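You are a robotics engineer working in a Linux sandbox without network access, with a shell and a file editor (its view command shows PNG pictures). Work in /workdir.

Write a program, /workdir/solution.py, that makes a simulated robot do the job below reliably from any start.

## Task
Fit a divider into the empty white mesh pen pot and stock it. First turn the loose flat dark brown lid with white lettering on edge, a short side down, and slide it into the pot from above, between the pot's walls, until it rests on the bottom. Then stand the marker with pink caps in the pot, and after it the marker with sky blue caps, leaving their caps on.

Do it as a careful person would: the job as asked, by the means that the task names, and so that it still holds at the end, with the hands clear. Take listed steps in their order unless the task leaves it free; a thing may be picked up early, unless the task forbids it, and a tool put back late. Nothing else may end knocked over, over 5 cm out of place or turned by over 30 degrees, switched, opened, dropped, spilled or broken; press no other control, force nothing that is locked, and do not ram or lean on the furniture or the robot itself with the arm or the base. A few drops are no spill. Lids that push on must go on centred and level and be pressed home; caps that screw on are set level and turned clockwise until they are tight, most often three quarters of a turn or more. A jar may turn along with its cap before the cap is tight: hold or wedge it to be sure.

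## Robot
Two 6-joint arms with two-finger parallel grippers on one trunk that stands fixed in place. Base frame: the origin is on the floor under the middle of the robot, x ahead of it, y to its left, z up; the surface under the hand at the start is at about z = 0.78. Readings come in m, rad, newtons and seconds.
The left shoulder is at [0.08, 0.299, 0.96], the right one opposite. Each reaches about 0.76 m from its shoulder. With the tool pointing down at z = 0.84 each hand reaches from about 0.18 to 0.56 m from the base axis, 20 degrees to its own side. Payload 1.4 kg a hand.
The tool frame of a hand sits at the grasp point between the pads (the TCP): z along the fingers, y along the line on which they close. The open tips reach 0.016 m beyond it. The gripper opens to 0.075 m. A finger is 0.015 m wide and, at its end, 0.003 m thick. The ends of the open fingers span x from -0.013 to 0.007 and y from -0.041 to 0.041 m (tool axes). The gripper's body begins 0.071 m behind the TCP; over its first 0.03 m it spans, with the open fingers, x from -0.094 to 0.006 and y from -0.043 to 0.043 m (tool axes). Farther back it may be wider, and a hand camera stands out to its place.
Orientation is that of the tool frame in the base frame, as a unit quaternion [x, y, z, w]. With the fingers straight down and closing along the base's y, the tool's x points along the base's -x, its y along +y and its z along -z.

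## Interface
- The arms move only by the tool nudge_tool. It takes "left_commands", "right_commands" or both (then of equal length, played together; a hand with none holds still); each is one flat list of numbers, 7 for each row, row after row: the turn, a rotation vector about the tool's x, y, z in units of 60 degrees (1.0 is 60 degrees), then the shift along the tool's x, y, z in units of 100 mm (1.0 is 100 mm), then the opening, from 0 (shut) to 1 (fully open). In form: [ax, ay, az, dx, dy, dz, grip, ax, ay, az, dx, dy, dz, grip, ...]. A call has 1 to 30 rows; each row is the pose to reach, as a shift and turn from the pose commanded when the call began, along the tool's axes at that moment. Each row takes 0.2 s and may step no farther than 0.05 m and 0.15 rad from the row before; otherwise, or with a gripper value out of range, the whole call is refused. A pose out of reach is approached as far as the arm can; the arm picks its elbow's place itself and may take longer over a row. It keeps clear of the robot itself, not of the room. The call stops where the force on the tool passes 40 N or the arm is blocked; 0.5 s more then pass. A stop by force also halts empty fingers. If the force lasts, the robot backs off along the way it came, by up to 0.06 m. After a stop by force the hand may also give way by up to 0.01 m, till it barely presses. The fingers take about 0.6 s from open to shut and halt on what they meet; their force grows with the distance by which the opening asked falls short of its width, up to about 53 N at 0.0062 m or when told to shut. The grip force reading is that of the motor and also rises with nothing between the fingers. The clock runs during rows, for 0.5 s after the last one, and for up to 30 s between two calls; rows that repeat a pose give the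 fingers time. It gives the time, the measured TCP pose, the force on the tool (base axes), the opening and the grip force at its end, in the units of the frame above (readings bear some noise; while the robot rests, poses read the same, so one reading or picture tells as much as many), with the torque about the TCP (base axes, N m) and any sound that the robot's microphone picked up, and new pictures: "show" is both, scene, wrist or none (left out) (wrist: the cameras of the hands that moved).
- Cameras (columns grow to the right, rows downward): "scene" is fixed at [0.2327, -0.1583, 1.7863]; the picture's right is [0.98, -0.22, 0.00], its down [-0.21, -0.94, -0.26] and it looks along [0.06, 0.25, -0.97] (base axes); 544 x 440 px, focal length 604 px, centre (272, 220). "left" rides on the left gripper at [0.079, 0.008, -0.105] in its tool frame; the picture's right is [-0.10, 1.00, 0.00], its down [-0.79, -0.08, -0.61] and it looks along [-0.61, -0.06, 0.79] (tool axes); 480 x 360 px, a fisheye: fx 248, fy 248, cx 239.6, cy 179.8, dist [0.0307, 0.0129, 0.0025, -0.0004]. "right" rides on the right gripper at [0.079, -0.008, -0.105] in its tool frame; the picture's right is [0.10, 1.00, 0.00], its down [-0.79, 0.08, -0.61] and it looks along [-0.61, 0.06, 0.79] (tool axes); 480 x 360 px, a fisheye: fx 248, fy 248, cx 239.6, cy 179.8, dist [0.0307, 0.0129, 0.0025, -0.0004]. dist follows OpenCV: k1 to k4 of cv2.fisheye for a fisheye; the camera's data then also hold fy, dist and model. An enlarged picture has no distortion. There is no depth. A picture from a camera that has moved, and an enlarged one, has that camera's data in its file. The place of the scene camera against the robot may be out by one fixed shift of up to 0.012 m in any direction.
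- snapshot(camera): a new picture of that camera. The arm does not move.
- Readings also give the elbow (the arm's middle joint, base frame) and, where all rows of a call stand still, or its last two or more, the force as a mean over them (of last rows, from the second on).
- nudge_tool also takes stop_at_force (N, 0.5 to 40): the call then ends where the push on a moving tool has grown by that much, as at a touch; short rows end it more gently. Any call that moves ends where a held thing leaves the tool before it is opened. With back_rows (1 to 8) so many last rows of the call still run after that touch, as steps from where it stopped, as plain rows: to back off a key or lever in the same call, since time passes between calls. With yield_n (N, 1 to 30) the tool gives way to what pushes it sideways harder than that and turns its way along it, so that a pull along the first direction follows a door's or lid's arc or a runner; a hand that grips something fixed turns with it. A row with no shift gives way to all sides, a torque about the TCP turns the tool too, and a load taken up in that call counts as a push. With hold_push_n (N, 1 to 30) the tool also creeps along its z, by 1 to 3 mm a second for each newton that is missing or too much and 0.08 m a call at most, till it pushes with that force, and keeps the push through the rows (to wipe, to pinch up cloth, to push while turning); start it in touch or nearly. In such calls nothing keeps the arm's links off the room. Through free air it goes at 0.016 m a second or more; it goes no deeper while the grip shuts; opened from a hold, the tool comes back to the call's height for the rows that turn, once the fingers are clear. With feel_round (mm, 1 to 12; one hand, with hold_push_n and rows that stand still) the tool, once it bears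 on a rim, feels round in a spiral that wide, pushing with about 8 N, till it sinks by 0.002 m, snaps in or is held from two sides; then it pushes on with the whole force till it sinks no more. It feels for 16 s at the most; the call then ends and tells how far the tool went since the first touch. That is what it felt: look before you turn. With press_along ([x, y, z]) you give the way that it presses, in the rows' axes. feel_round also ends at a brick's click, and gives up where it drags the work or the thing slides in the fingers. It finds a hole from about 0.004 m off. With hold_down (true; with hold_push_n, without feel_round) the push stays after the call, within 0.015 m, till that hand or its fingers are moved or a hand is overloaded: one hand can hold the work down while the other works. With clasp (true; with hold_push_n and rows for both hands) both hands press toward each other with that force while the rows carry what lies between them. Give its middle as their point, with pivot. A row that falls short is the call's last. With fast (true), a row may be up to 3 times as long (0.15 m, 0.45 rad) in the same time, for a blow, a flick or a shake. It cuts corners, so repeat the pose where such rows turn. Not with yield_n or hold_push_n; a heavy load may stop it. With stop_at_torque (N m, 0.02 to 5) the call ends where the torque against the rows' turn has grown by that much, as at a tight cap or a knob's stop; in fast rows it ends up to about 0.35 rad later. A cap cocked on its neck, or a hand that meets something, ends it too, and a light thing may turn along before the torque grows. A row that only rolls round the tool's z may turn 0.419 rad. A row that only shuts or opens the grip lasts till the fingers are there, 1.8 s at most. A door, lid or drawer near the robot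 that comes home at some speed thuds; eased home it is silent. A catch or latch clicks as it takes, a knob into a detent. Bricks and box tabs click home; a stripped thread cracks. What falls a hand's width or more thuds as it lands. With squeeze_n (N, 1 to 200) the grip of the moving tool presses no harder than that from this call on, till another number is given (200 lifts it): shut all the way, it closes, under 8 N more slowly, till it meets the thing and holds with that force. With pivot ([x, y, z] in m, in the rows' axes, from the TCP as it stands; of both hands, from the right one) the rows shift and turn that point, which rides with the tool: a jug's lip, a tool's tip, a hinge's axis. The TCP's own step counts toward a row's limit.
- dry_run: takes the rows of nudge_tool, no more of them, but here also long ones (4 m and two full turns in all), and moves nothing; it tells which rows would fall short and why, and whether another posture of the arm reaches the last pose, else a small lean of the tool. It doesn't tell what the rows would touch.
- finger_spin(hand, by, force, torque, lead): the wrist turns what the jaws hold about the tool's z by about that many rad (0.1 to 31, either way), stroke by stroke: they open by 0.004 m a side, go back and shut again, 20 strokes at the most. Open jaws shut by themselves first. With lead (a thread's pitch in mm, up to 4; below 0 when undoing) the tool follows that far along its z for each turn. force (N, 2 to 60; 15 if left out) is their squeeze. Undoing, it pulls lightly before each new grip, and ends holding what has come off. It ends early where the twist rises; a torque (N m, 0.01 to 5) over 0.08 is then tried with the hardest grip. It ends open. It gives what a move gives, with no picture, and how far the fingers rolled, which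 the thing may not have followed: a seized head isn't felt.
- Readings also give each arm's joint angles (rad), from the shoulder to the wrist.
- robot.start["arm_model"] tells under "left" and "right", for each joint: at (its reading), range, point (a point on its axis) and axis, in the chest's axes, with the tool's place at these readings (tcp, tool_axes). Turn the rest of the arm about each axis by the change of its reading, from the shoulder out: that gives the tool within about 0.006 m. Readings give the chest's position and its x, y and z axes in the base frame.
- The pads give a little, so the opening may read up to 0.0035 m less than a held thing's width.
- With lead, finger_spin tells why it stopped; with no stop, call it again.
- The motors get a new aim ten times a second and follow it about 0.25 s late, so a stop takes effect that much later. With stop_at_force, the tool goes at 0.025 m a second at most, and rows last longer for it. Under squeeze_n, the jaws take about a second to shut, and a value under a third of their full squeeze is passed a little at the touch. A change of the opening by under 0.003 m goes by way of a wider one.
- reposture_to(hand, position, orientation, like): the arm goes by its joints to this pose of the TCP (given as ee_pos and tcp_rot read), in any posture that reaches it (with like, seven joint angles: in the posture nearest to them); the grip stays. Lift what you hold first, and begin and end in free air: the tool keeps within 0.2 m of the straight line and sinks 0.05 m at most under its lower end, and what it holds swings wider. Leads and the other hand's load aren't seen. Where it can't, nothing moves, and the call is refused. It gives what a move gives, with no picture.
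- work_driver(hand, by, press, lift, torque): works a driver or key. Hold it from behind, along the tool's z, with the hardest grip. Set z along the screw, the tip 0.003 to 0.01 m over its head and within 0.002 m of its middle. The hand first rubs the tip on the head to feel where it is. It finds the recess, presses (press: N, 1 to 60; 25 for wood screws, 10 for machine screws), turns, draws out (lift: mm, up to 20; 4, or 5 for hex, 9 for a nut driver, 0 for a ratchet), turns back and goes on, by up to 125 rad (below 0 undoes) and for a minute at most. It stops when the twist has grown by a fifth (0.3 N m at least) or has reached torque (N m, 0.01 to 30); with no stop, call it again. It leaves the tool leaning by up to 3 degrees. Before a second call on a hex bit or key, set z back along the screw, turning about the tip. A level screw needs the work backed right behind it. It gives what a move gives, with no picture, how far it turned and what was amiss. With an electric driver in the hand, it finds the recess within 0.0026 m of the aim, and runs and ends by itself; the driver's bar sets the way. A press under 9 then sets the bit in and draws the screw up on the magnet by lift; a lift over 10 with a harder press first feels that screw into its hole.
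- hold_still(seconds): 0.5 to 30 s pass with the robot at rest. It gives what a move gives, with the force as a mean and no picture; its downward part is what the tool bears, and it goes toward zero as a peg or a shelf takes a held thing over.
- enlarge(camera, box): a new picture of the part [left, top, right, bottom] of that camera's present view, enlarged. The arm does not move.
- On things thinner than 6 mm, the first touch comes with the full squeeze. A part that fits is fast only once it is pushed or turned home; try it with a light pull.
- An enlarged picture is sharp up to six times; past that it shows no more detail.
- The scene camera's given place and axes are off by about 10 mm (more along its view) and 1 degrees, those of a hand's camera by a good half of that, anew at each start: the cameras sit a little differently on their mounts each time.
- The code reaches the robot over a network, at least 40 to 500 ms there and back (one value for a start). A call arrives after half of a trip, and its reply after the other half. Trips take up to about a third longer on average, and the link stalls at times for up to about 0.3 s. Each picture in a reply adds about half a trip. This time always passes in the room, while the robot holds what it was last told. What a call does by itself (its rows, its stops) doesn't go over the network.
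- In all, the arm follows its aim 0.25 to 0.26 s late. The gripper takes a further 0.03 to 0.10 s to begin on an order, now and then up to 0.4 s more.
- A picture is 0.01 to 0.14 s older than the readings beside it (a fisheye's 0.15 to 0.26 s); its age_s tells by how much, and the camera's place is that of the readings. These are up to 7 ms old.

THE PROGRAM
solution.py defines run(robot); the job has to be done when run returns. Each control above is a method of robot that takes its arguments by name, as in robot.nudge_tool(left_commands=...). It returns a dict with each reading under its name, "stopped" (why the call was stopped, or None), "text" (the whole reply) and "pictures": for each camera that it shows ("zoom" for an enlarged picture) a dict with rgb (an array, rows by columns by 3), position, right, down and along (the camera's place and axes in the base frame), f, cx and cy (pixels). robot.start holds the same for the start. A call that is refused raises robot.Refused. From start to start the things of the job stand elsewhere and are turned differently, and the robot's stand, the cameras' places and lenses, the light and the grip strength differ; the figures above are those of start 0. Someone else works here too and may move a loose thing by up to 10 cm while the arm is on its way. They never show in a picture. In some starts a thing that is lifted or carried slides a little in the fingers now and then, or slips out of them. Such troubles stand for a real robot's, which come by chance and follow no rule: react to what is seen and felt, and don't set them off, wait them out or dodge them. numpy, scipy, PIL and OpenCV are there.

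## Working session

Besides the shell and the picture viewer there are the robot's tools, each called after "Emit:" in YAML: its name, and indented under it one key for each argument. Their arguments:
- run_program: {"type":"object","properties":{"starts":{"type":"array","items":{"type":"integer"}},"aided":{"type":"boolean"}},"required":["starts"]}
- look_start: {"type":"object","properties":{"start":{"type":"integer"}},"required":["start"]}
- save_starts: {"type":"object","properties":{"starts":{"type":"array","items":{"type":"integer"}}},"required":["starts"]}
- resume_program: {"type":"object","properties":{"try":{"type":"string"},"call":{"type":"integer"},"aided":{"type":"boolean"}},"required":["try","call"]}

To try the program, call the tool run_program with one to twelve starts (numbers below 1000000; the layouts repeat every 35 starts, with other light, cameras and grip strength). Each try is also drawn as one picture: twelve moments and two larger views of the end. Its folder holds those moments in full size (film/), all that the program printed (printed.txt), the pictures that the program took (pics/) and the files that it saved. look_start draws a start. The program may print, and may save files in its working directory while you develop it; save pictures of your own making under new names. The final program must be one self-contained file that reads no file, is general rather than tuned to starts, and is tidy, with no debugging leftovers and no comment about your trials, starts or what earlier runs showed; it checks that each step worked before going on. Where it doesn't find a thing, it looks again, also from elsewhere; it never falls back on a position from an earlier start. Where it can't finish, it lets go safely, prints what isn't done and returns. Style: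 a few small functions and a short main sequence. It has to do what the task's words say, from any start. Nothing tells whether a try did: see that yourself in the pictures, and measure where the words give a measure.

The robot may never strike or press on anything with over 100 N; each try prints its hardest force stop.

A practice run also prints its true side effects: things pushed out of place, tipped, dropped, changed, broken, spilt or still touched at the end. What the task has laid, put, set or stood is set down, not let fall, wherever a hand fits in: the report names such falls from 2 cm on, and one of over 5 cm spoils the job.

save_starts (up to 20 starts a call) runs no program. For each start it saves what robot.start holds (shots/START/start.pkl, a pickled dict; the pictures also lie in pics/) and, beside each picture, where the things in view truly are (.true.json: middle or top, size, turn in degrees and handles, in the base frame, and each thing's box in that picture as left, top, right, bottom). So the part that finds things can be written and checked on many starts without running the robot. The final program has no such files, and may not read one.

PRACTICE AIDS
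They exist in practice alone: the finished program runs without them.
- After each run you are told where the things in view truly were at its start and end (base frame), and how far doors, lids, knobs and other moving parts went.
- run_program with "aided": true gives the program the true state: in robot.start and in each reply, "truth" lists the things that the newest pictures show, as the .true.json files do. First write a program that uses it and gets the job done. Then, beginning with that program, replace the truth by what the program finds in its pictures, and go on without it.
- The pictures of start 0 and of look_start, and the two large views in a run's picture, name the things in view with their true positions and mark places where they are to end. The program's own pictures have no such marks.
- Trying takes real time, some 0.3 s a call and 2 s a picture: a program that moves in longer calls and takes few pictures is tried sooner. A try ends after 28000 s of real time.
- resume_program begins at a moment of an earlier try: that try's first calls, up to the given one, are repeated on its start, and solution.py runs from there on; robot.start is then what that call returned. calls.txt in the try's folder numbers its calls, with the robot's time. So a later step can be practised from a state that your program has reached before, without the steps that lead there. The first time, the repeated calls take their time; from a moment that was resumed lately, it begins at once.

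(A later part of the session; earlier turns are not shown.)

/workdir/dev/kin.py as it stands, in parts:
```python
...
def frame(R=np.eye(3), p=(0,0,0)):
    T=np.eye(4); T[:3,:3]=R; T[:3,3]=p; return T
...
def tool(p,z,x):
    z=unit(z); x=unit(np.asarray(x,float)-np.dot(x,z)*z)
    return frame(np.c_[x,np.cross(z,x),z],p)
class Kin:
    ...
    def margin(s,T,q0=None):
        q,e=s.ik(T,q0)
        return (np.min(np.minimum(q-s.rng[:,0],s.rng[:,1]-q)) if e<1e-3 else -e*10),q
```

```bash
cd /workdir && cat > dev/base.py <<'E'
import pickle
np.set_printoptions(precision=4,suppress=True,linewidth=200)
LOG=[]
def pose(r,h): return frame(Rot.from_quat(r[h+'_tcp_rot']).as_matrix(),r[h+'_ee_pos'])
def tilted(p,az,th):
    u=np.array([np.cos(np.radians(az)),np.sin(np.radians(az)),0]); th=np.radians(th)
    return tool(p,-np.array([0,0,1])*np.cos(th)-u*np.sin(th),u*np.cos(th)-np.array([0,0,1])*np.sin(th))
def diff(A,B):
    return (A[:3,3]-B[:3,3])*1000,np.degrees(Rot.from_matrix(A[:3,:3]@B[:3,:3].T).as_rotvec())
class Bot:
    def __init__(s,robot):
        s.r=robot; s.last=robot.start; s.grip={'left':1.,'right':1.}
        s.cmd={h:pose(s.last,h) for h in s.grip}
        LOG.append(('start',robot.start))
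    def call(s,tag,name,**k):
        r=getattr(s.r,name)(**k); LOG.append((tag,r))
        if 'left_ee_pos' in r or 'right_ee_pos' in r: s.last={**s.last,**r}
        return r
    def rel(s,h,D,grip=None,tag='',step=0.03,hold=0,**k):
        if grip is not None: s.grip[h]=grip
        v=Rot.from_matrix(D[:3,:3]).as_rotvec(); t=D[:3,3]
        n=int(max(1,np.ceil(np.linalg.norm(v)/0.12),np.ceil(np.linalg.norm(t)/step)))
        rows=[]
        for f in list(np.arange(1,n+1)/n)+[1]*hold: rows+=list(v*f/(np.pi/3))+list(t*f*10)+[s.grip[h]]
        r=s.call(tag,'nudge_tool',**{h+'_commands':[float(x) for x in rows]},**k)
        s.cmd[h]=s.cmd[h]@D
        return r
    def go(s,h,T,**k):
        r=s.rel(h,np.linalg.inv(s.cmd[h])@T,**k)
        print(k.get('tag',''),h,'t',r['time'],'err',*diff(pose(r,h),T),r['stopped'],r[h+'_ft_force'],r[h+'_finger_gap'])
        return r
    def save(s): pickle.dump(LOG,open('log.pkl','wb'))
E
cat > dev/e1.py <<'E'
def box(pic,p,half):
    d=np.array(p)-pic['position']; z=d@pic['along']
    u=pic['cx']+pic['f']*(d@pic['right'])/z; v=pic['cy']+pic['f']*(d@pic['down'])/z
    return [int(u-half),int(v-half),int(u+half),int(v+half)]
def run(robot):
    b=Bot(robot)
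    try:
        sc=robot.start['pictures']['scene']
        r=b.call('zpot','enlarge',camera='scene',box=box(sc,[.421,.044,.83],45)); print(r['text']); print({k:(v if k!='rgb' else v.shape) for k,v in r['pictures']['zoom'].items()})
        b.call('zlid','enlarge',camera='scene',box=box(sc,[.4,-.1,.79],45))
        b.call('zmark','enlarge',camera='scene',box=box(sc,[.41,.22,.79],60))
        r=b.go('right',tilted([.4,-.17,.90],-90,35),tag='hover',show='wrist'); print(r['text'])
        b.go('right',tilted([.4,-.15,.84],-90,35),tag='hover2',show='wrist')
        r=b.call('zlid2','enlarge',camera='right',box=[140,60,340,210]); print({k:(v if k!='rgb' else v.shape) for k,v in r['pictures']['zoom'].items()})
        b.go('right',tilted([.4,-.15,.90],-90,35),tag='up',show='wrist')
        b.go('right',tilted([.421,.0,.96],-120,55),tag='pot',show='wrist')
        r=b.call('zpot2','enlarge',camera='right',box=[140,100,340,250])
        b.go('right',tilted([.421,.044,.91],-120,55),tag='pot2',show='both')
        b.go('right',tilted([.421,.0,.96],-120,55),tag='pot3',show='wrist')
        b.go('right',tilted([.36,-.08,.96],180,10),tag='present',show='wrist')
        b.go('left',tilted([.36,.10,.93],90,55),tag='viewer',show='both')
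        b.go('left',tilted([.36,.07,.93],90,80),tag='viewer2',show='both')
        b.go('right',tilted([.36,-.03,.90],180,10),tag='present2',show='wrist',grip=0.2)
        b.call('side','snapshot',camera='left')
        for i in range(3):
            b.go('right',tilted([.36,-.03-0.002*(i+1),.90],180,10),tag='small')
        for i in range(3):
            b.go('right',tilted([.36,-.036,.90+0.002*(i+1)],180,10),tag='small')
        for i in range(3):
            b.go('right',tilted([.36+0.002*(i+1),-.036,.906],180,10),tag='small')
    finally:
        b.save()
E
cat dev/kin.py dev/base.py dev/e1.py > solution.py
```

```text
(no output)
```

Emit:
run_program:
  starts: [0]
  aided: true

```text
start 0: the program ran to its end; ended at 27 s after 25 calls; force stops 0; side effects: none; picture: runs/003_start0/film.png
truly, at the start (base frame, m): brown ink pad lid middle [0.4, -0.1, 0.786], turned -90.0 degrees; pen pot top [0.421, 0.044, 0.784], turned 61.0 degrees; pink marker middle [0.37, 0.215, 0.787], turned 0.0 degrees; sky blue marker middle [0.46, 0.235, 0.787], turned 0.0 degrees; pink brush tip cap middle [0.37, 0.262, 0.787], turned 0.0 degrees; sky blue brush tip cap middle [0.46, 0.282, 0.787], turned 0.0 degrees; pink fine tip cap middle [0.37, 0.138, 0.787], turned 180.0 degrees; sky blue fine tip cap middle [0.46, 0.158, 0.787], turned 180.0 degrees; pen pot middle [0.421, 0.044, 0.829], turned 61.0 degrees; dotted embossing plate middle [0.575, -0.475, 0.783], turned -88.0 degrees; dark green fine tip cap middle [0.609, 0.322, 0.787], turned 54.0 degrees; green card strip middle [0.59, -0.31, 0.78]; dark green marker middle [0.672, 0.278, 0.787], turned -126.0 degrees; turtle card strip middle [0.642, 0.125, 0.784]; stamp scrubber middle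 [0.575, 0.54, 0.786], turned -88.0 degrees; white card panel middle [0.598, -0.195, 0.78]
truly, at the end (base frame, m): brown ink pad lid middle [0.4, -0.1, 0.786], turned -90.0 degrees; pen pot top [0.421, 0.044, 0.784], turned 61.0 degrees; pink marker middle [0.37, 0.215, 0.787], turned 0.0 degrees; sky blue marker middle [0.46, 0.235, 0.787], turned 0.0 degrees; pen pot middle [0.421, 0.044, 0.829], turned 61.0 degrees; pink fine tip cap middle [0.37, 0.138, 0.787], turned 180.0 degrees; sky blue fine tip cap middle [0.46, 0.158, 0.787], turned 180.0 degrees; pink brush tip cap middle [0.37, 0.262, 0.787], turned 0.0 degrees; sky blue brush tip cap middle [0.46, 0.282, 0.787], turned 0.0 degrees; light green marker middle [0.626, 0.004, 0.79], turned 157.0 degrees; white card panel middle [0.598, -0.195, 0.78]; turtle card strip middle [0.642, 0.125, 0.784]; grid paper pad middle [0.646, 0.092, 0.782], turned -92.0 degrees; dark green fine tip cap middle [0.609, 0.322, 0.787], turned 54.0 degrees; green card strip middle [0.59, -0.31, 0.78]; dark green marker middle [0.672, 0.278, 0.787], turned -126.0 degrees
.531, 1.463, 1.562, 0.052]
left_elbow: [0.1157, 0.298, 1.2194]
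right_ee_pos: [0.3982, -0.1723, 0.8999]
right_tcp_rot: [-0.673, 0.678, 0.21, 0.208]
right_ft_force: [-7.0, -0.1, -1.7]
right_ft_torque: [-0.1, -0.02, -0.02]
right_finger_gap: 0.0751
right_grip_force: 0.0
right_joint angles: [0.204, 0.291, 0.0, 1.831, 0.881, 0.984, -1.318]
right_elbow: [0.1572, -0.2812, 1.2138]
right joints allow a turn about the tool's z of: [3.491, -0.698]
chest position: [-0.0003, -0.0001, 0.9602]
chest axes: [[1.0, 0.0, 0.0], [0.0, 1.0, 0.0], [0.0, 0.0, 1.0]]
hover2 right t 4.9 err [ 3.  -0.9  4.8] [ 0.0511 -0.6911  0.0369] None [0.6, -0.7, 1.7] 0.0751
{'position': array([ 0.4106, -0.2754,  0.886 ]), 'right': array([-0.9944, -0.081 , -0.0677]), 'down': array([-0.0887,  0.292 ,  0.9523]), 'along': array([-0.0575,  0.953 , -0.2976]), 'f': 523.8, 'cx': 238.7, 'cy': 349.7, 'age_s': 0.236, 'rgb': (480, 480, 3)}
up right t 6.2 err [-0.1 -1.9 -4.7] [-0.205   0.5895  0.016 ] None [-2.3, -0.5, -1.4] 0.0751
pot right t 8.1 err [ 0.4 -1.5  0.9] [-0.1258  0.077   0.4687] None [1.1, 0.0, -0.2] 0.0751
pot2 right t 9.3 err [ 0.5 -0.5  5.7] [ 0.2415 -0.2417  0.1497] None [-0.3, -0.7, 2.0] 0.0751
pot3 right t 10.6 err [-1.5  0.2 -6.7] [-0.4456  0.5501 -0.2836] None [-1.8, -0.5, -3.5] 0.0751
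present right t 13.4 err [-1.9  0.3  0.3] [ 0.1984 -0.0983  0.3625] None [-4.8, -3.7, -2.9] 0.0751
viewer left t 17.0 err [1.4 1.1 4.5] [ 0.4566 -0.5317  0.7335] None [-0.4, 0.6, 1.8] 0.0749
viewer2 left t 18.4 err [ 3.  -0.9  4.6] [ 0.0983 -0.705   0.1684] None [0.0, -0.2, 3.2] 0.0749
present2 right t 19.7 err [ 1.4 -0.8  6.4] [ 0.675  -0.0983  0.1741] None [-0.1, 0.1, 0.8] 0.0145
small right t 20.6 err [0.3 0.  4.6] [0.5709 0.13   0.05  ] None [1.6, 0.7, 2.2] 0.0145
small right t 21.4 err [0.4 1.3 3.8] [0.4568 0.13   0.04  ] None [5.2, 2.7, 1.5] 0.0145
small right t 22.2 err [0.5 2.  2.3] [ 0.3526  0.2442 -0.0842] None [2.1, 1.9, 1.3] 0.0145
small right t 22.9 err [0.4 2.  0.4] [ 0.3526  0.2442 -0.0842] None [0.4, 0.8, 0.1] 0.0145
small right t 23.7 err [-0.3  1.3 -1.4] [ 0.3523  0.4822 -0.0842] None [-1.0, -0.7, -0.9] 0.0145
small right t 24.5 err [-0.9  1.1 -3.3] [ 0.2382  0.5964 -0.0941] None [-1.0, -0.4, 0.4] 0.0145
small right t 25.2 err [-2.5  0.7 -3.3] [ 0.1241  0.5964 -0.1041] None [-1.5, -0.6, -1.9] 0.0145
small right t 26.0 err [-2.2  1.2 -0.8] [0.3426 0.2442 0.03  ] None [-2.5, -1.7, -1.6] 0.0145
small right t 26.8 err [-2.6  0.5  0.5] [ 0.3526  0.2442 -0.0842] None [-3.8, -2.3, -0.8] 0.0145
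```

```bash
cd /workdir; ls runs/003_start0 runs/003_start0/*/; head -60 runs/003_start0/printed.txt; cat runs/003_start0/calls.txt | cut -c1-200; cat > dev/mont.py <<'E'
import sys,cv2,numpy as np,os
def mont(ims,cols,out,labels=None):
    h=max(i.shape[0] for i in ims); w=max(i.shape[1] for i in ims)
    rows=-(-len(ims)//cols); M=np.zeros((rows*h,cols*w,3),np.uint8)
    for k,i in enumerate(ims):
        if i.ndim==2: i=np.dstack([i]*3)
        y,x=k//cols*h,k%cols*w; M[y:y+i.shape[0],x:x+i.shape[1]]=i
        if labels: cv2.putText(M,str(labels[k]),(x+4,y+14),0,0.5,(0,255,255),1)
    cv2.imwrite(out,M)
if __name__=='__main__':
    fs=sys.argv[3:]; mont([cv2.imread(f) for f in fs],int(sys.argv[2]),sys.argv[1],[os.path.basename(f) for f in fs])
E
python3 dev/mont.py /tmp/a.png 4 $(ls runs/003_start0/pics/*.png | grep -v 000_ | head -12)
python3 dev/mont.py /tmp/b.png 4 $(ls runs/003_start0/pics/*.png | grep -v 000_ | tail -n +13 | head -8)
```

```text
runs/003_start0:
calls.txt
film
film.png
log.pkl
pics
printed.txt
solution.py

runs/003_start0/film/:
00_0s.png
01_5s.png
02_5s.png
03_9s.png
04_9s.png
05_17s.png
06_17s.png
07_18s.png
08_18s.png
09_24s.png
10_24s.png
11_27s.png

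runs/003_start0/pics/:
000_left.json
000_left.png
000_right.json
000_right.png
000_scene.json
000_scene.png
001_zoom.json
001_zoom.png
002_zoom.json
002_zoom.png
003_zoom.json
003_zoom.png
004_right.json
004_right.png
005_right.json
005_right.png
006_zoom.json
006_zoom.png
008_right.json
008_right.png
009_right.json
009_right.png
010_zoom.json
010_zoom.png
011_right.json
011_right.png
011_scene.json
011_scene.png
012_right.json
012_right.png
013_right.json
013_right.png
014_left.json
014_left.png
014_scene.json
014_scene.png
015_left.json
015_left.png
015_scene.json
015_scene.png
016_right.json
016_right.png
017_left.json
017_left.png
4.89 times; it has an f, cx and cy of its own
{'position': array([ 0.2327, -0.1583,  1.7863]), 'right': array([ 0.976 , -0.2177,  0.    ]), 'down': array([-0.2102, -0.9425, -0.2599]), 'along': array([ 0.0566,  0.2537, -0.9656]), 'f': 2955.1, 'cx': -143.6, 'cy': 166.2, 'age_s': 0.04, 'rgb': (440, 544, 3)}
hover right t 3.7 err [-1.8 -2.3 -0.1] [-0.6158  0.2764 -0.3377] None [-7.0, -0.1, -1.7] 0.0751
time: 3.7
left_ee_pos: [0.3244, 0.2826, 1.0146]
left_tcp_rot: [0.0, 1.0, -0.004, 0.0]
left_ft_force: [-0.3, 0.6, -0.1]
left_ft_torque: [0.0, 0.02, 0.01]
left_finger_gap: 0.0749
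left_grip_force: 0.1
left_joint angles: [0.052, 0.147, 0.0, 1.531, 1.463, 1.562, 0.052]
left_elbow: [0.1157, 0.298, 1.2194]
right_ee_pos: [0.3982, -0.1723, 0.8999]
right_tcp_rot: [-0.673, 0.678, 0.21, 0.208]
right_ft_force: [-7.0, -0.1, -1.7]
right_ft_torque: [-0.1, -0.02, -0.02]
right_finger_gap: 0.0751
right_grip_force: 0.0
right_joint angles: [0.204, 0.291, 0.0, 1.831, 0.881, 0.984, -1.318]
right_elbow: [0.1572, -0.2812, 1.2138]
right joints allow a turn about the tool's z of: [3.491, -0.698]
chest position: [-0.0003, -0.0001, 0.9602]
chest axes: [[1.0, 0.0, 0.0], [0.0, 1.0, 0.0], [0.0, 0.0, 1.0]]
hover2 right t 4.9 err [ 3.  -0.9  4.8] [ 0.0511 -0.6911  0.0369] None [0.6, -0.7, 1.7] 0.0751
{'position': array([ 0.4106, -0.2754,  0.886 ]), 'right': array([-0.9944, -0.081 , -0.0677]), 'down': array([-0.0887,  0.292 ,  0.9523]), 'along': array([-0.0575,  0.953 , -0.2976]), 'f': 523.8, 'cx': 238.7, 'cy': 349.7, 'age_s': 0.236, 'rgb': (480, 480, 3)}
up right t 6.2 err [-0.1 -1.9 -4.7] [-0.205   0.5895  0.016 ] None [-2.3, -0.5, -1.4] 0.0751
pot right t 8.1 err [ 0.4 -1.5  0.9] [-0.1258  0.077   0.4687] None [1.1, 0.0, -0.2] 0.0751
pot2 right t 9.3 err [ 0.5 -0.5  5.7] [ 0.2415 -0.2417  0.1497] None [-0.3, -0.7, 2.0] 0.0751
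pot3 right t 10.6 err [-1.5  0.2 -6.7] [-0.4456  0.5501 -0.2836] None [-1.8, -0.5, -3.5] 0.0751
present right t 13.4 err [-1.9  0.3  0.3] [ 0.1984 -0.0983  0.3625] None [-4.8, -3.7, -2.9] 0.0751
viewer left t 17.0 err [1.4 1.1 4.5] [ 0.4566 -0.5317  0.7335] None [-0.4, 0.6, 1.8] 0.0749
viewer2 left t 18.4 err [ 3.  -0.9  4.6] [ 0.0983 -0.705   0.1684] None [0.0, -0.2, 3.2] 0.0749
present2 right t 19.7 err [ 1.4 -0.8  6.4] [ 0.675  -0.0983  0.1741] None [-0.1, 0.1, 0.8] 0.0145
small right t 20.6 err [0.3 0.  4.6] [0.5709 0.13   0.05  ] None [1.6, 0.7, 2.2] 0.0145
small right t 21.4 err [0.4 1.3 3.8] [0.4568 0.13   0.04  ] None [5.2, 2.7, 1.5] 0.0145
small right t 22.2 err [0.5 2.  2.3] [ 0.3526  0.2442 -0.0842] None [2.1, 1.9, 1.3] 0.0145
small right t 22.9 err [0.4 2.  0.4] [ 0.3526  0.2442 -0.0842] None [0.4, 0.8, 0.1] 0.0145
small right t 23.7 err [-0.3  1.3 -1.4] [ 0.3523  0.4822 -0.0842] None [-1.0, -0.7, -0.9] 0.0145
small right t 24.5 err [-0.9  1.1 -3.3] [ 0.2382  0.5964 -0.0941] None [-1.0, -0.4, 0.4] 0.0145
small right t 25.2 err [-2.5  0.7 -3.3] [ 0.1241  0.5964 -0.1041] None [-1.5, -0.6, -1.9] 0.0145
small right t 26.0 err [-2.2  1.2 -0.8] [0.3426 0.2442 0.03  ] None [-2.5, -1.7, -1.6] 0.0145
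small right t 26.8 err [-2.6  0.5  0.5] [ 0.3526  0.2442 -0.0842] None [-3.8, -2.3, -0.8] 0.0145
1 0.2 s enlarge
2 0.2 s enlarge
3 0.3 s enlarge
4 3.7 s nudge_tool
5 4.9 s nudge_tool
6 5.0 s enlarge
7 6.2 s nudge_tool
8 8.1 s nudge_tool
9 8.1 s enlarge
10 9.3 s nudge_tool
11 10.6 s nudge_tool
12 13.4 s nudge_tool
13 17.0 s nudge_tool
14 18.4 s nudge_tool
15 19.7 s nudge_tool
16 19.8 s snapshot
17 20.6 s nudge_tool
18 21.4 s nudge_tool
19 22.2 s nudge_tool
20 22.9 s nudge_tool
21 23.7 s nudge_tool
22 24.5 s nudge_tool
23 25.2 s nudge_tool
24 26.0 s nudge_tool
25 26.8 s nudge_tool
```

View /tmp/a.png

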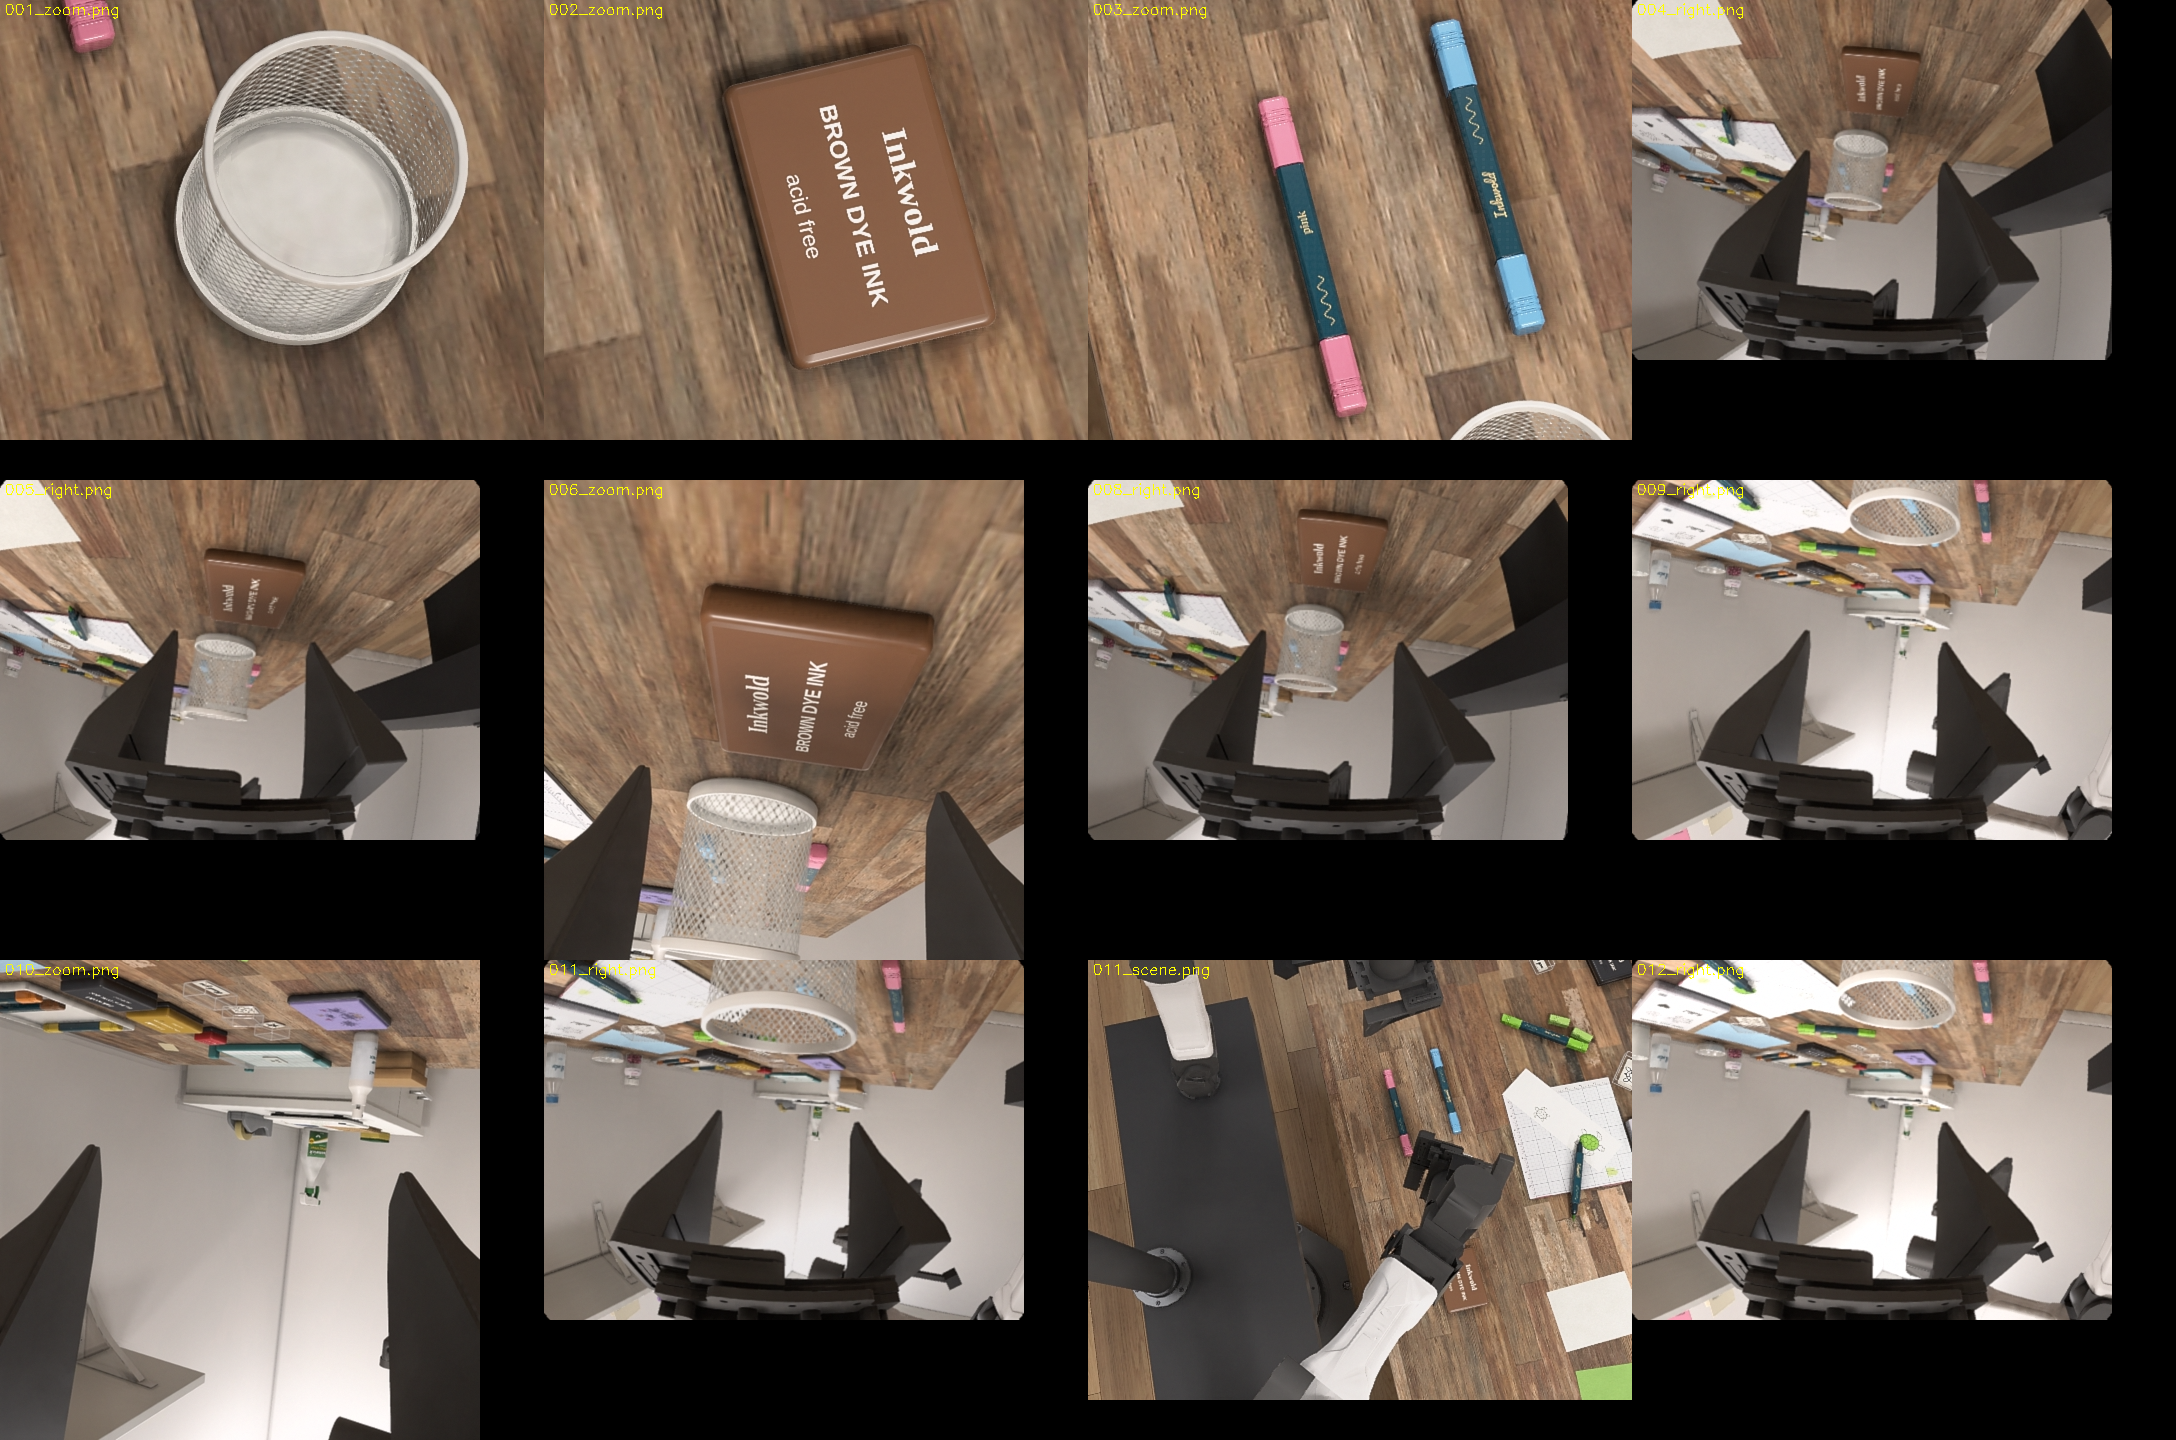

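View /tmp/b.png

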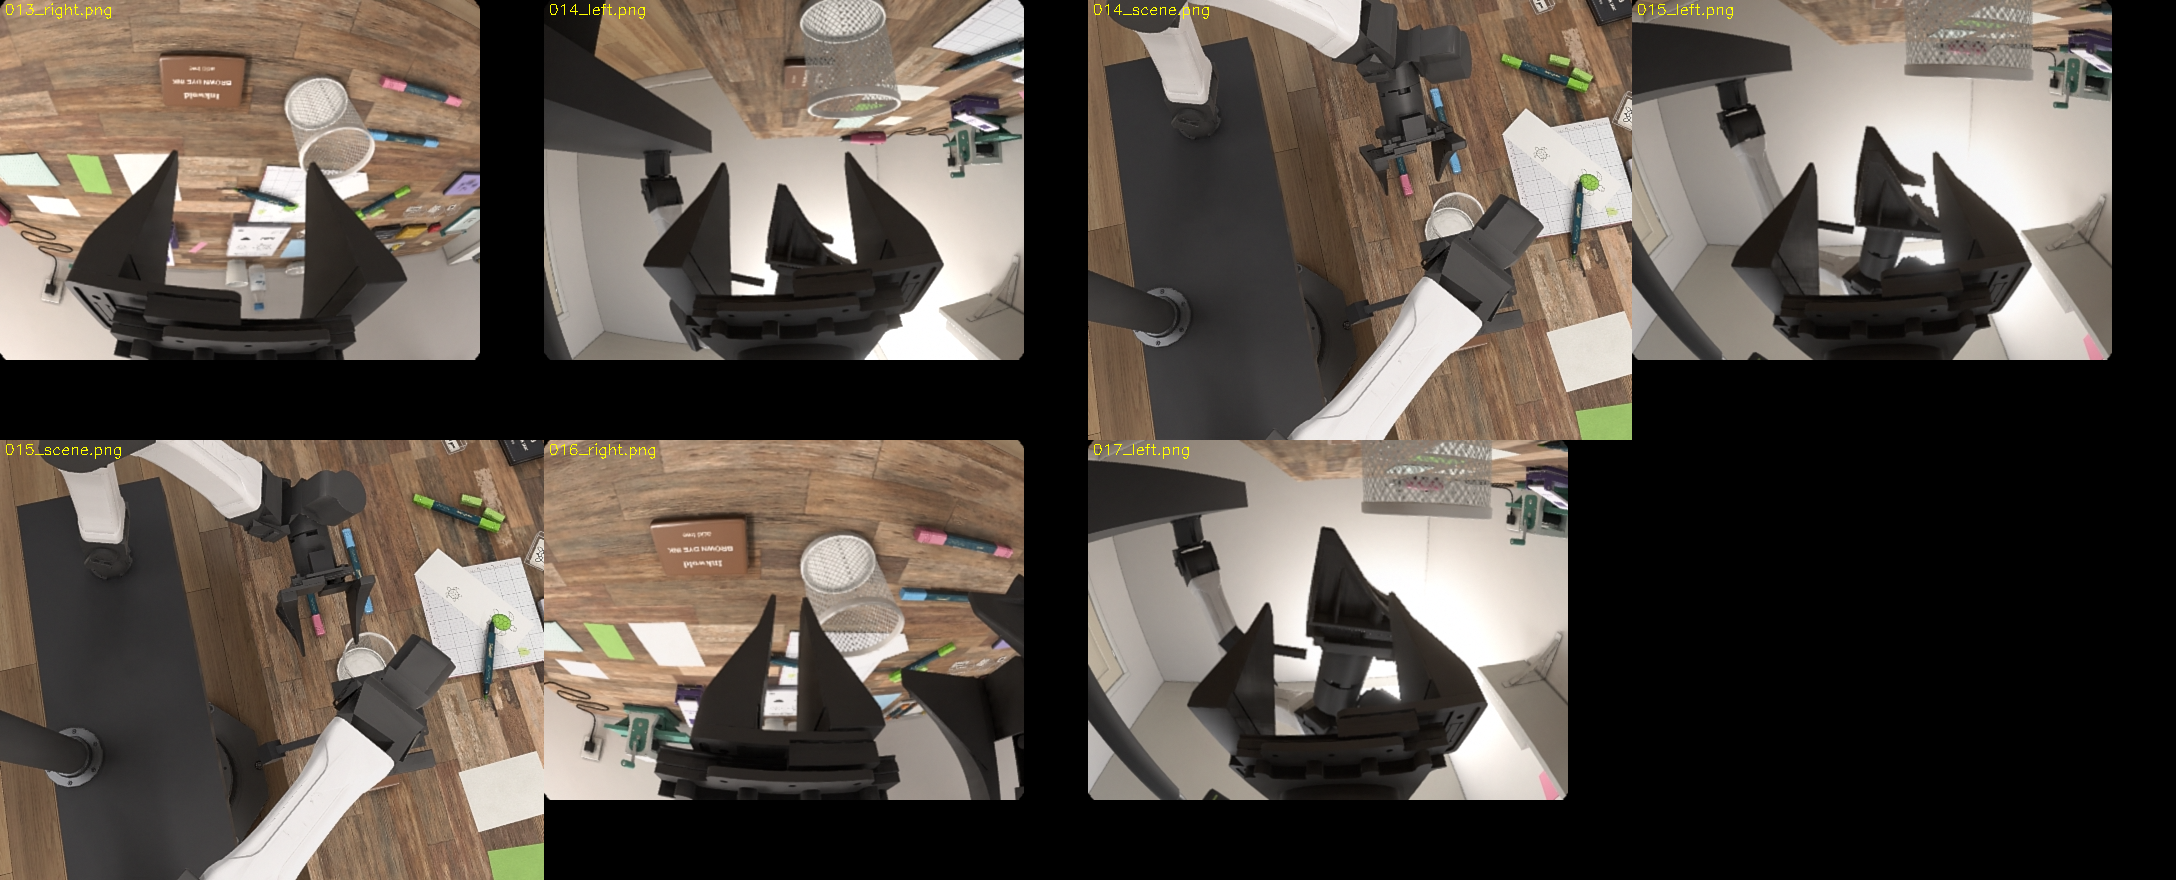

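```bash
cd /workdir; cat > /tmp/t.py <<'E'
import sys; sys.path.insert(0,'/workdir/dev')
from kin import *
import pickle
np.set_printoptions(precision=2,suppress=True,linewidth=200)
d=pickle.load(open('/workdir/shots/0/start.pkl','rb'))
K={h:Kin(d,h) for h in('left','right')}
Z=np.array([0,0,1.])
def ins(p,az,th,top):
    h=np.array([np.cos(np.radians(az)),np.sin(np.radians(az)),0]); th=np.radians(th)
    return tool(p,-h*np.cos(th)-Z*np.sin(th),(Z*np.cos(th)-h*np.sin(th))*(1 if top else -1))
def best(k,T):
    return max(k.margin(T,q0)[0] for q0 in ([0.5,.6,1.4,.6,1.57,1.5],[0.5,.6,1.4,.6,1.57,-1.5]))
azs=list(range(0,360,20))
print('az  ',azs)
for hand in('right','left'):
  for top in (1,0):
    for th in (0,20,35):
      print(hand,'top' if top else 'under',th)
      for p in ([.37,.04],[.43,0],[.51,-.06],[.51,.02]):
        print('   ',p,' '.join('%4.1f'%m if m>0 else '  . ' for m in [min(best(K[hand],ins(p+[z],az,th,top)) for z in (.89,1.0)) for az in azs]))
E
python3 /tmp/t.py
```

```text
az   [0, 20, 40, 60, 80, 100, 120, 140, 160, 180, 200, 220, 240, 260, 280, 300, 320, 340]
right top 0
    [0.37, 0.04]   .    .    .    .    .    .    .    .    .    .    .    .    .    .    .    .    .    . 
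    [0.43, 0]   .    .    .    .    .    .    .    .    .    .    .    .    .    .    .    .    .    . 
    [0.51, -0.06]   .    .    .    .    .    .    .    .    .    .    .    .    .    .    .    .    .    . 
    [0.51, 0.02]   .    .    .    .    .    .    .    .    .    .    .    .    .    .    .    .    .    . 
right top 20
    [0.37, 0.04]   .    .    .    .    .    .    .    .   0.3   .    .    .    .    .    .   0.2   .    . 
    [0.43, 0]   .    .    .    .    .    .    .    .   0.0   .    .    .    .    .   0.1   .    .    . 
    [0.51, -0.06]   .    .    .    .    .    .    .   0.3   .    .    .    .    .    .   0.2   .    .    . 
    [0.51, 0.02]   .    .    .    .    .    .    .    .    .    .    .    .    .    .   0.1   .    .    . 
right top 35
    [0.37, 0.04]   .    .    .    .    .    .    .    .   0.4   .    .    .    .    .    .   0.2   .    . 
    [0.43, 0]   .    .    .    .    .    .    .    .   0.1   .    .    .    .    .   0.2   .    .    . 
    [0.51, -0.06]   .    .    .    .    .    .    .   0.3   .    .    .    .    .    .   0.1   .    .    . 
    [0.51, 0.02]   .    .    .    .    .    .    .    .    .    .    .    .    .    .   0.2   .    .    . 
right under 0
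    [0.37, 0.04]   .    .    .    .    .    .    .    .    .   0.2  0.0   .    .   0.1  0.2   .    .    . 
    [0.43, 0]   .    .    .    .    .    .    .    .   0.2  0.1  0.0   .   0.0  0.2  0.1   .    .    . 
    [0.51, -0.06]   .    .    .    .    .    .    .   0.0  0.3  0.2  0.1  0.1  0.2  0.3   .    .    .    . 
    [0.51, 0.02]   .    .    .    .    .    .    .    .   0.3  0.3  0.2  0.2  0.3  0.4  0.1   .    .    . 
right under 20
    [0.37, 0.04]   .    .    .    .    .    .    .    .   0.3  0.5  0.7  0.6  0.6  0.8  0.5  0.2   .    . 
    [0.43, 0]   .    .    .    .    .    .    .    .   0.4  0.7  0.7  0.7  0.8  0.7  0.4   .    .    . 
    [0.51, -0.06]   .    .    .    .    .    .    .   0.3  0.6  0.9  0.8  0.8  0.8  0.5  0.1   .    .    . 
    [0.51, 0.02]   .    .    .    .    .    .    .    .   0.5  0.8  0.9  0.9  1.0  0.6  0.4   .    .    . 
right under 35
    [0.37, 0.04]   .    .    .    .    .    .    .    .   0.3  0.8  1.0  0.9  0.9  1.0  0.7  0.1   .    . 
    [0.43, 0]   .    .    .    .    .    .    .    .   0.6  0.9  1.0  0.9  1.0  0.8  0.5   .    .    . 
    [0.51, -0.06]   .    .    .    .    .    .    .   0.1  0.8  1.0  1.1  1.1  1.0  0.7   .    .    .    . 
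    [0.51, 0.02]   .    .    .    .    .    .    .    .   0.5  0.9  1.2  1.3  1.1  0.8   .    .    .    . 
left top 0
    [0.37, 0.04]   .    .    .    .    .    .    .    .    .    .    .    .    .    .    .    .    .    . 
    [0.43, 0]   .    .    .    .    .    .    .    .    .    .    .    .    .    .    .    .    .    . 
    [0.51, -0.06]   .    .    .    .    .    .    .    .    .    .    .    .    .    .    .    .    .    . 
    [0.51, 0.02]   .    .    .    .    .    .    .    .    .    .    .    .    .    .    .    .    .    . 
left top 20
    [0.37, 0.04]   .    .    .    .   0.2   .    .    .    .    .   0.2   .    .    .    .    .    .    . 
    [0.43, 0]   .    .    .    .   0.1   .    .    .    .    .   0.0   .    .    .    .    .    .    . 
    [0.51, -0.06]   .    .    .    .    .    .    .    .    .    .    .    .    .    .    .    .    .    . 
    [0.51, 0.02]   .    .    .    .   0.3   .    .    .    .    .    .   0.1   .    .    .    .    .    . 
left top 35
    [0.37, 0.04]   .    .    .   0.0  0.3   .    .    .    .    .   0.3  0.1   .    .    .    .    .    . 
    [0.43, 0]   .    .    .    .   0.2   .    .    .    .    .   0.1   .    .    .    .    .    .    . 
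    [0.51, -0.06]   .    .    .    .   0.1   .    .    .    .    .   0.0   .    .    .    .    .    .    . 
    [0.51, 0.02]   .    .    .    .   0.2   .    .    .    .    .    .    .    .    .    .    .    .    . 
left under 0
    [0.37, 0.04]   .    .    .    .   0.1   .    .    .    .    .   0.1   .    .    .    .    .    .    . 
    [0.43, 0]   .    .    .    .   0.1  0.2  0.0   .   0.0  0.1  0.2   .    .    .    .    .    .    . 
    [0.51, -0.06]   .    .    .    .   0.2  0.4  0.3  0.3  0.3  0.4  0.2   .    .    .    .    .    .    . 
    [0.51, 0.02]   .    .    .    .   0.0  0.4  0.2  0.2  0.2  0.2  0.3   .    .    .    .    .    .    . 
left under 20
    [0.37, 0.04]   .    .    .    .   0.4  0.6  0.5  0.4  0.5  0.6  0.4   .    .    .    .    .    .    . 
    [0.43, 0]   .    .    .    .   0.4  0.7  0.8  0.7  0.7  0.7  0.4   .    .    .    .    .    .    . 
    [0.51, -0.06]   .    .    .    .   0.4  0.7  1.0  0.9  1.0  0.7  0.4   .    .    .    .    .    .    . 
    [0.51, 0.02]   .    .    .    .   0.3  0.6  0.9  0.9  0.9  0.9  0.5   .    .    .    .    .    .    . 
left under 35
    [0.37, 0.04]   .    .    .    .   0.6  0.8  0.7  0.6  0.7  0.8  0.6   .    .    .    .    .    .    . 
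    [0.43, 0]   .    .    .    .   0.5  0.8  1.0  0.9  1.0  0.9  0.6   .    .    .    .    .    .    . 
    [0.51, -0.06]   .    .    .    .    .   0.8  1.1  1.2  1.2  0.9   .    .    .    .    .    .    .    . 
    [0.51, 0.02]   .    .    .    .    .   0.8  1.0  1.2  1.2  1.0  0.7   .    .    .    .    .    .    . 
```

```bash
cd /workdir; cat > /tmp/t.py <<'E'
import sys; sys.path.insert(0,'/workdir/dev')
from kin import *
import pickle
np.set_printoptions(precision=2,suppress=True,linewidth=200)
d=pickle.load(open('/workdir/shots/0/start.pkl','rb'))
K={h:Kin(d,h) for h in('left','right')}
Z=np.array([0,0,1.])
def pick(p,az,th):
    u=np.array([np.cos(np.radians(az)),np.sin(np.radians(az)),0]); th=np.radians(th)
    return tool(p,-Z*np.cos(th)-u*np.sin(th),-u*np.cos(th)+Z*np.sin(th))
def best(k,T):
    return max(k.margin(T,q0)[0] for q0 in ([0.5,.6,1.4,.6,1.57,1.5],[0.5,.6,1.4,.6,1.57,-1.5]))
azs=list(range(0,360,15))
print('az(top end, wrist side)\n'+' '*18,' '.join('%4d'%a for a in azs))
for hand,ps in(('right',([.35,-.13],[.35,-.23],[.4,-.18],[.45,-.13],[.45,-.23],[.55,-.15],[.25,-.15],[.4,-.05])),('left',([.32,.15],[.32,.25],[.42,.2],[.51,.17],[.51,.27],[.6,.2]))):
    for th in (0,15,30):
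      print(hand,th)
      for p in ps:
        print('   %-15s'%p,' '.join('%4.1f'%m if m>0 else '  . ' for m in [min(best(K[hand],pick(p+[z],az,th)) for z in (.79,.85)) for az in azs]))
E
python3 /tmp/t.py
```

```text
az(top end, wrist side)
                      0   15   30   45   60   75   90  105  120  135  150  165  180  195  210  225  240  255  270  285  300  315  330  345
right 0
   [0.35, -0.13]    0.6  0.6  0.6  0.6  0.6  0.6  0.7  0.7  0.6  0.4  0.1   .    .    .    .    .    .    .   0.1  0.4  0.6  0.7  0.7  0.6
   [0.35, -0.23]    0.7  0.7  0.7  0.7  0.7  0.7  0.7  0.6  0.3  0.1   .    .    .    .    .    .    .   0.1  0.4  0.7  0.7  0.7  0.7  0.7
   [0.4, -0.18]     0.6  0.6  0.6  0.6  0.6  0.6  0.6  0.6  0.4  0.2   .    .    .    .    .    .    .    .   0.3  0.5  0.6  0.6  0.6  0.6
   [0.45, -0.13]    0.4  0.4  0.4  0.4  0.4  0.4  0.5  0.5  0.5  0.2   .    .    .    .    .    .    .    .   0.2  0.4  0.5  0.5  0.4  0.4
   [0.45, -0.23]    0.5  0.5  0.5  0.5  0.5  0.5  0.6  0.5  0.3   .    .    .    .    .    .    .    .   0.2  0.4  0.6  0.5  0.5  0.5  0.5
   [0.55, -0.15]     .    .    .    .    .    .    .   0.1  0.2  0.1   .    .    .    .    .    .    .   0.0  0.2  0.1   .    .    .    . 
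   [0.25, -0.15]    0.7  0.7  0.7  0.7  0.7  0.7  0.7  0.7  0.7  0.6  0.3  0.0   .    .    .    .    .    .    .   0.3  0.5  0.6  0.7  0.7
   [0.4, -0.05]     0.4  0.4  0.4  0.4  0.4  0.4  0.4  0.5  0.5  0.4  0.2   .    .    .    .    .    .    .    .   0.2  0.5  0.5  0.5  0.4
right 15
   [0.35, -0.13]    0.3  0.3  0.3  0.3  0.3  0.4  0.5  0.6  0.7  0.5  0.2   .    .    .    .    .    .    .   0.2  0.5  0.7  0.6  0.5  0.4
   [0.35, -0.23]    0.4  0.4  0.4  0.4  0.5  0.5  0.6  0.7  0.5  0.2   .    .    .    .    .    .    .   0.3  0.5  0.7  0.6  0.5  0.5  0.4
   [0.4, -0.18]     0.2  0.2  0.2  0.2  0.3  0.4  0.5  0.6  0.5  0.3   .    .    .    .    .    .    .   0.1  0.4  0.7  0.5  0.4  0.3  0.3
   [0.45, -0.13]     .    .    .    .    .   0.1  0.3  0.4  0.5  0.3  0.0   .    .    .    .    .    .    .   0.3  0.5  0.4  0.3  0.1   . 
   [0.45, -0.23]    0.0  0.0  0.1  0.1  0.2  0.3  0.5  0.6  0.4  0.1   .    .    .    .    .    .    .   0.3  0.5  0.5  0.4  0.3  0.2  0.1
   [0.55, -0.15]     .    .    .    .    .    .    .    .   0.3  0.1   .    .    .    .    .    .    .   0.1  0.4  0.1   .    .    .    . 
   [0.25, -0.15]    0.5  0.5  0.5  0.5  0.5  0.5  0.6  0.6  0.7  0.6  0.5  0.2   .    .    .    .    .    .   0.2  0.4  0.6  0.7  0.6  0.6
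   [0.4, -0.05]      .    .    .    .    .   0.0  0.1  0.3  0.4  0.5  0.3   .    .    .    .    .    .    .   0.0  0.3  0.5  0.4  0.3  0.1
right 30
   [0.35, -0.13]    0.0   .    .    .    .   0.1  0.2  0.4  0.6  0.6  0.3   .    .    .    .    .    .    .   0.3  0.6  0.6  0.4  0.2  0.1
   [0.35, -0.23]    0.1  0.1  0.1  0.1  0.2  0.3  0.5  0.7  0.6  0.3   .    .    .    .    .    .   0.1  0.4  0.7  0.6  0.5  0.3  0.2  0.1
   [0.4, -0.18]      .    .    .    .    .   0.1  0.3  0.5  0.7  0.4  0.0   .    .    .    .    .    .   0.2  0.5  0.6  0.4  0.2  0.1   . 
   [0.45, -0.13]     .    .    .    .    .    .    .   0.3  0.5  0.4  0.1   .    .    .    .    .    .   0.0  0.3  0.6  0.3  0.0   .    . 
   [0.45, -0.23]     .    .    .    .    .   0.1  0.3  0.6  0.4  0.1   .    .    .    .    .    .   0.0  0.3  0.6  0.4  0.2   .    .    . 
   [0.55, -0.15]     .    .    .    .    .    .    .    .   0.4  0.2   .    .    .    .    .    .    .   0.1  0.4   .    .    .    .    . 
   [0.25, -0.15]    0.3  0.3  0.2  0.2  0.3  0.3  0.4  0.5  0.6  0.7  0.5  0.3  0.0   .    .    .    .    .   0.3  0.5  0.7  0.6  0.5  0.4
   [0.4, -0.05]      .    .    .    .    .    .    .   0.0  0.3  0.6  0.3  0.0   .    .    .    .    .    .   0.1  0.4  0.5  0.3  0.0   . 
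left 0
   [0.32, 0.15]     0.7  0.7  0.7  0.7  0.6  0.4  0.1   .    .    .    .    .    .    .   0.1  0.4  0.6  0.7  0.7  0.7  0.7  0.7  0.7  0.7
   [0.32, 0.25]     0.7  0.7  0.7  0.7  0.7  0.7  0.5  0.2   .    .    .    .    .    .    .   0.0  0.3  0.6  0.8  0.7  0.7  0.7  0.7  0.7
   [0.42, 0.2]      0.5  0.5  0.6  0.6  0.6  0.6  0.3  0.1   .    .    .    .    .    .    .   0.1  0.4  0.6  0.6  0.6  0.6  0.5  0.5  0.5
   [0.51, 0.17]     0.1  0.2  0.2  0.3  0.3  0.4  0.3  0.0   .    .    .    .    .    .    .   0.1  0.3  0.4  0.3  0.3  0.2  0.2  0.1  0.1
   [0.51, 0.27]     0.2  0.3  0.3  0.3  0.4  0.4  0.4  0.3   .    .    .    .    .    .    .    .   0.1  0.4  0.4  0.4  0.3  0.3  0.3  0.3
   [0.6, 0.2]        .    .    .    .    .    .    .    .    .    .    .    .    .    .    .    .    .    .    .    .    .    .    .    . 
left 15
   [0.32, 0.15]     0.4  0.5  0.5  0.6  0.7  0.5  0.2   .    .    .    .    .    .    .   0.2  0.5  0.7  0.6  0.5  0.5  0.4  0.4  0.4  0.4
   [0.32, 0.25]     0.4  0.5  0.5  0.6  0.6  0.7  0.6  0.4  0.1   .    .    .    .    .    .   0.2  0.5  0.7  0.7  0.6  0.5  0.5  0.5  0.4
   [0.42, 0.2]      0.2  0.2  0.3  0.4  0.5  0.6  0.4  0.2   .    .    .    .    .    .    .   0.2  0.5  0.6  0.5  0.4  0.3  0.2  0.2  0.1
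   [0.51, 0.17]      .    .    .    .   0.2  0.3  0.4  0.1   .    .    .    .    .    .    .   0.1  0.4  0.3  0.1   .    .    .    .    . 
   [0.51, 0.27]      .    .    .    .   0.1  0.3  0.4  0.3  0.1   .    .    .    .    .    .    .   0.2  0.5  0.4  0.2   .    .    .    . 
   [0.6, 0.2]        .    .    .    .    .    .    .   0.2   .    .    .    .    .    .    .   0.0  0.1   .    .    .    .    .    .    . 
left 30
   [0.32, 0.15]     0.1  0.2  0.3  0.5  0.6  0.7  0.4  0.0   .    .    .    .    .   0.0  0.4  0.7  0.6  0.5  0.3  0.2  0.1  0.1  0.1  0.1
   [0.32, 0.25]     0.2  0.2  0.3  0.4  0.5  0.6  0.7  0.5  0.2   .    .    .    .    .   0.0  0.3  0.6  0.7  0.6  0.4  0.3  0.2  0.2  0.2
   [0.42, 0.2]       .    .    .   0.1  0.3  0.5  0.6  0.2   .    .    .    .    .    .    .   0.3  0.6  0.5  0.3  0.1   .    .    .    . 
   [0.51, 0.17]      .    .    .    .    .   0.3  0.5  0.2   .    .    .    .    .    .    .   0.2  0.5  0.2   .    .    .    .    .    . 
   [0.51, 0.27]      .    .    .    .    .   0.1  0.4  0.4  0.1   .    .    .    .    .    .    .   0.3  0.5  0.3   .    .    .    .    . 
   [0.6, 0.2]        .    .    .    .    .    .    .   0.2   .    .    .    .    .    .    .   0.0  0.3   .    .    .    .    .    .    . 
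```

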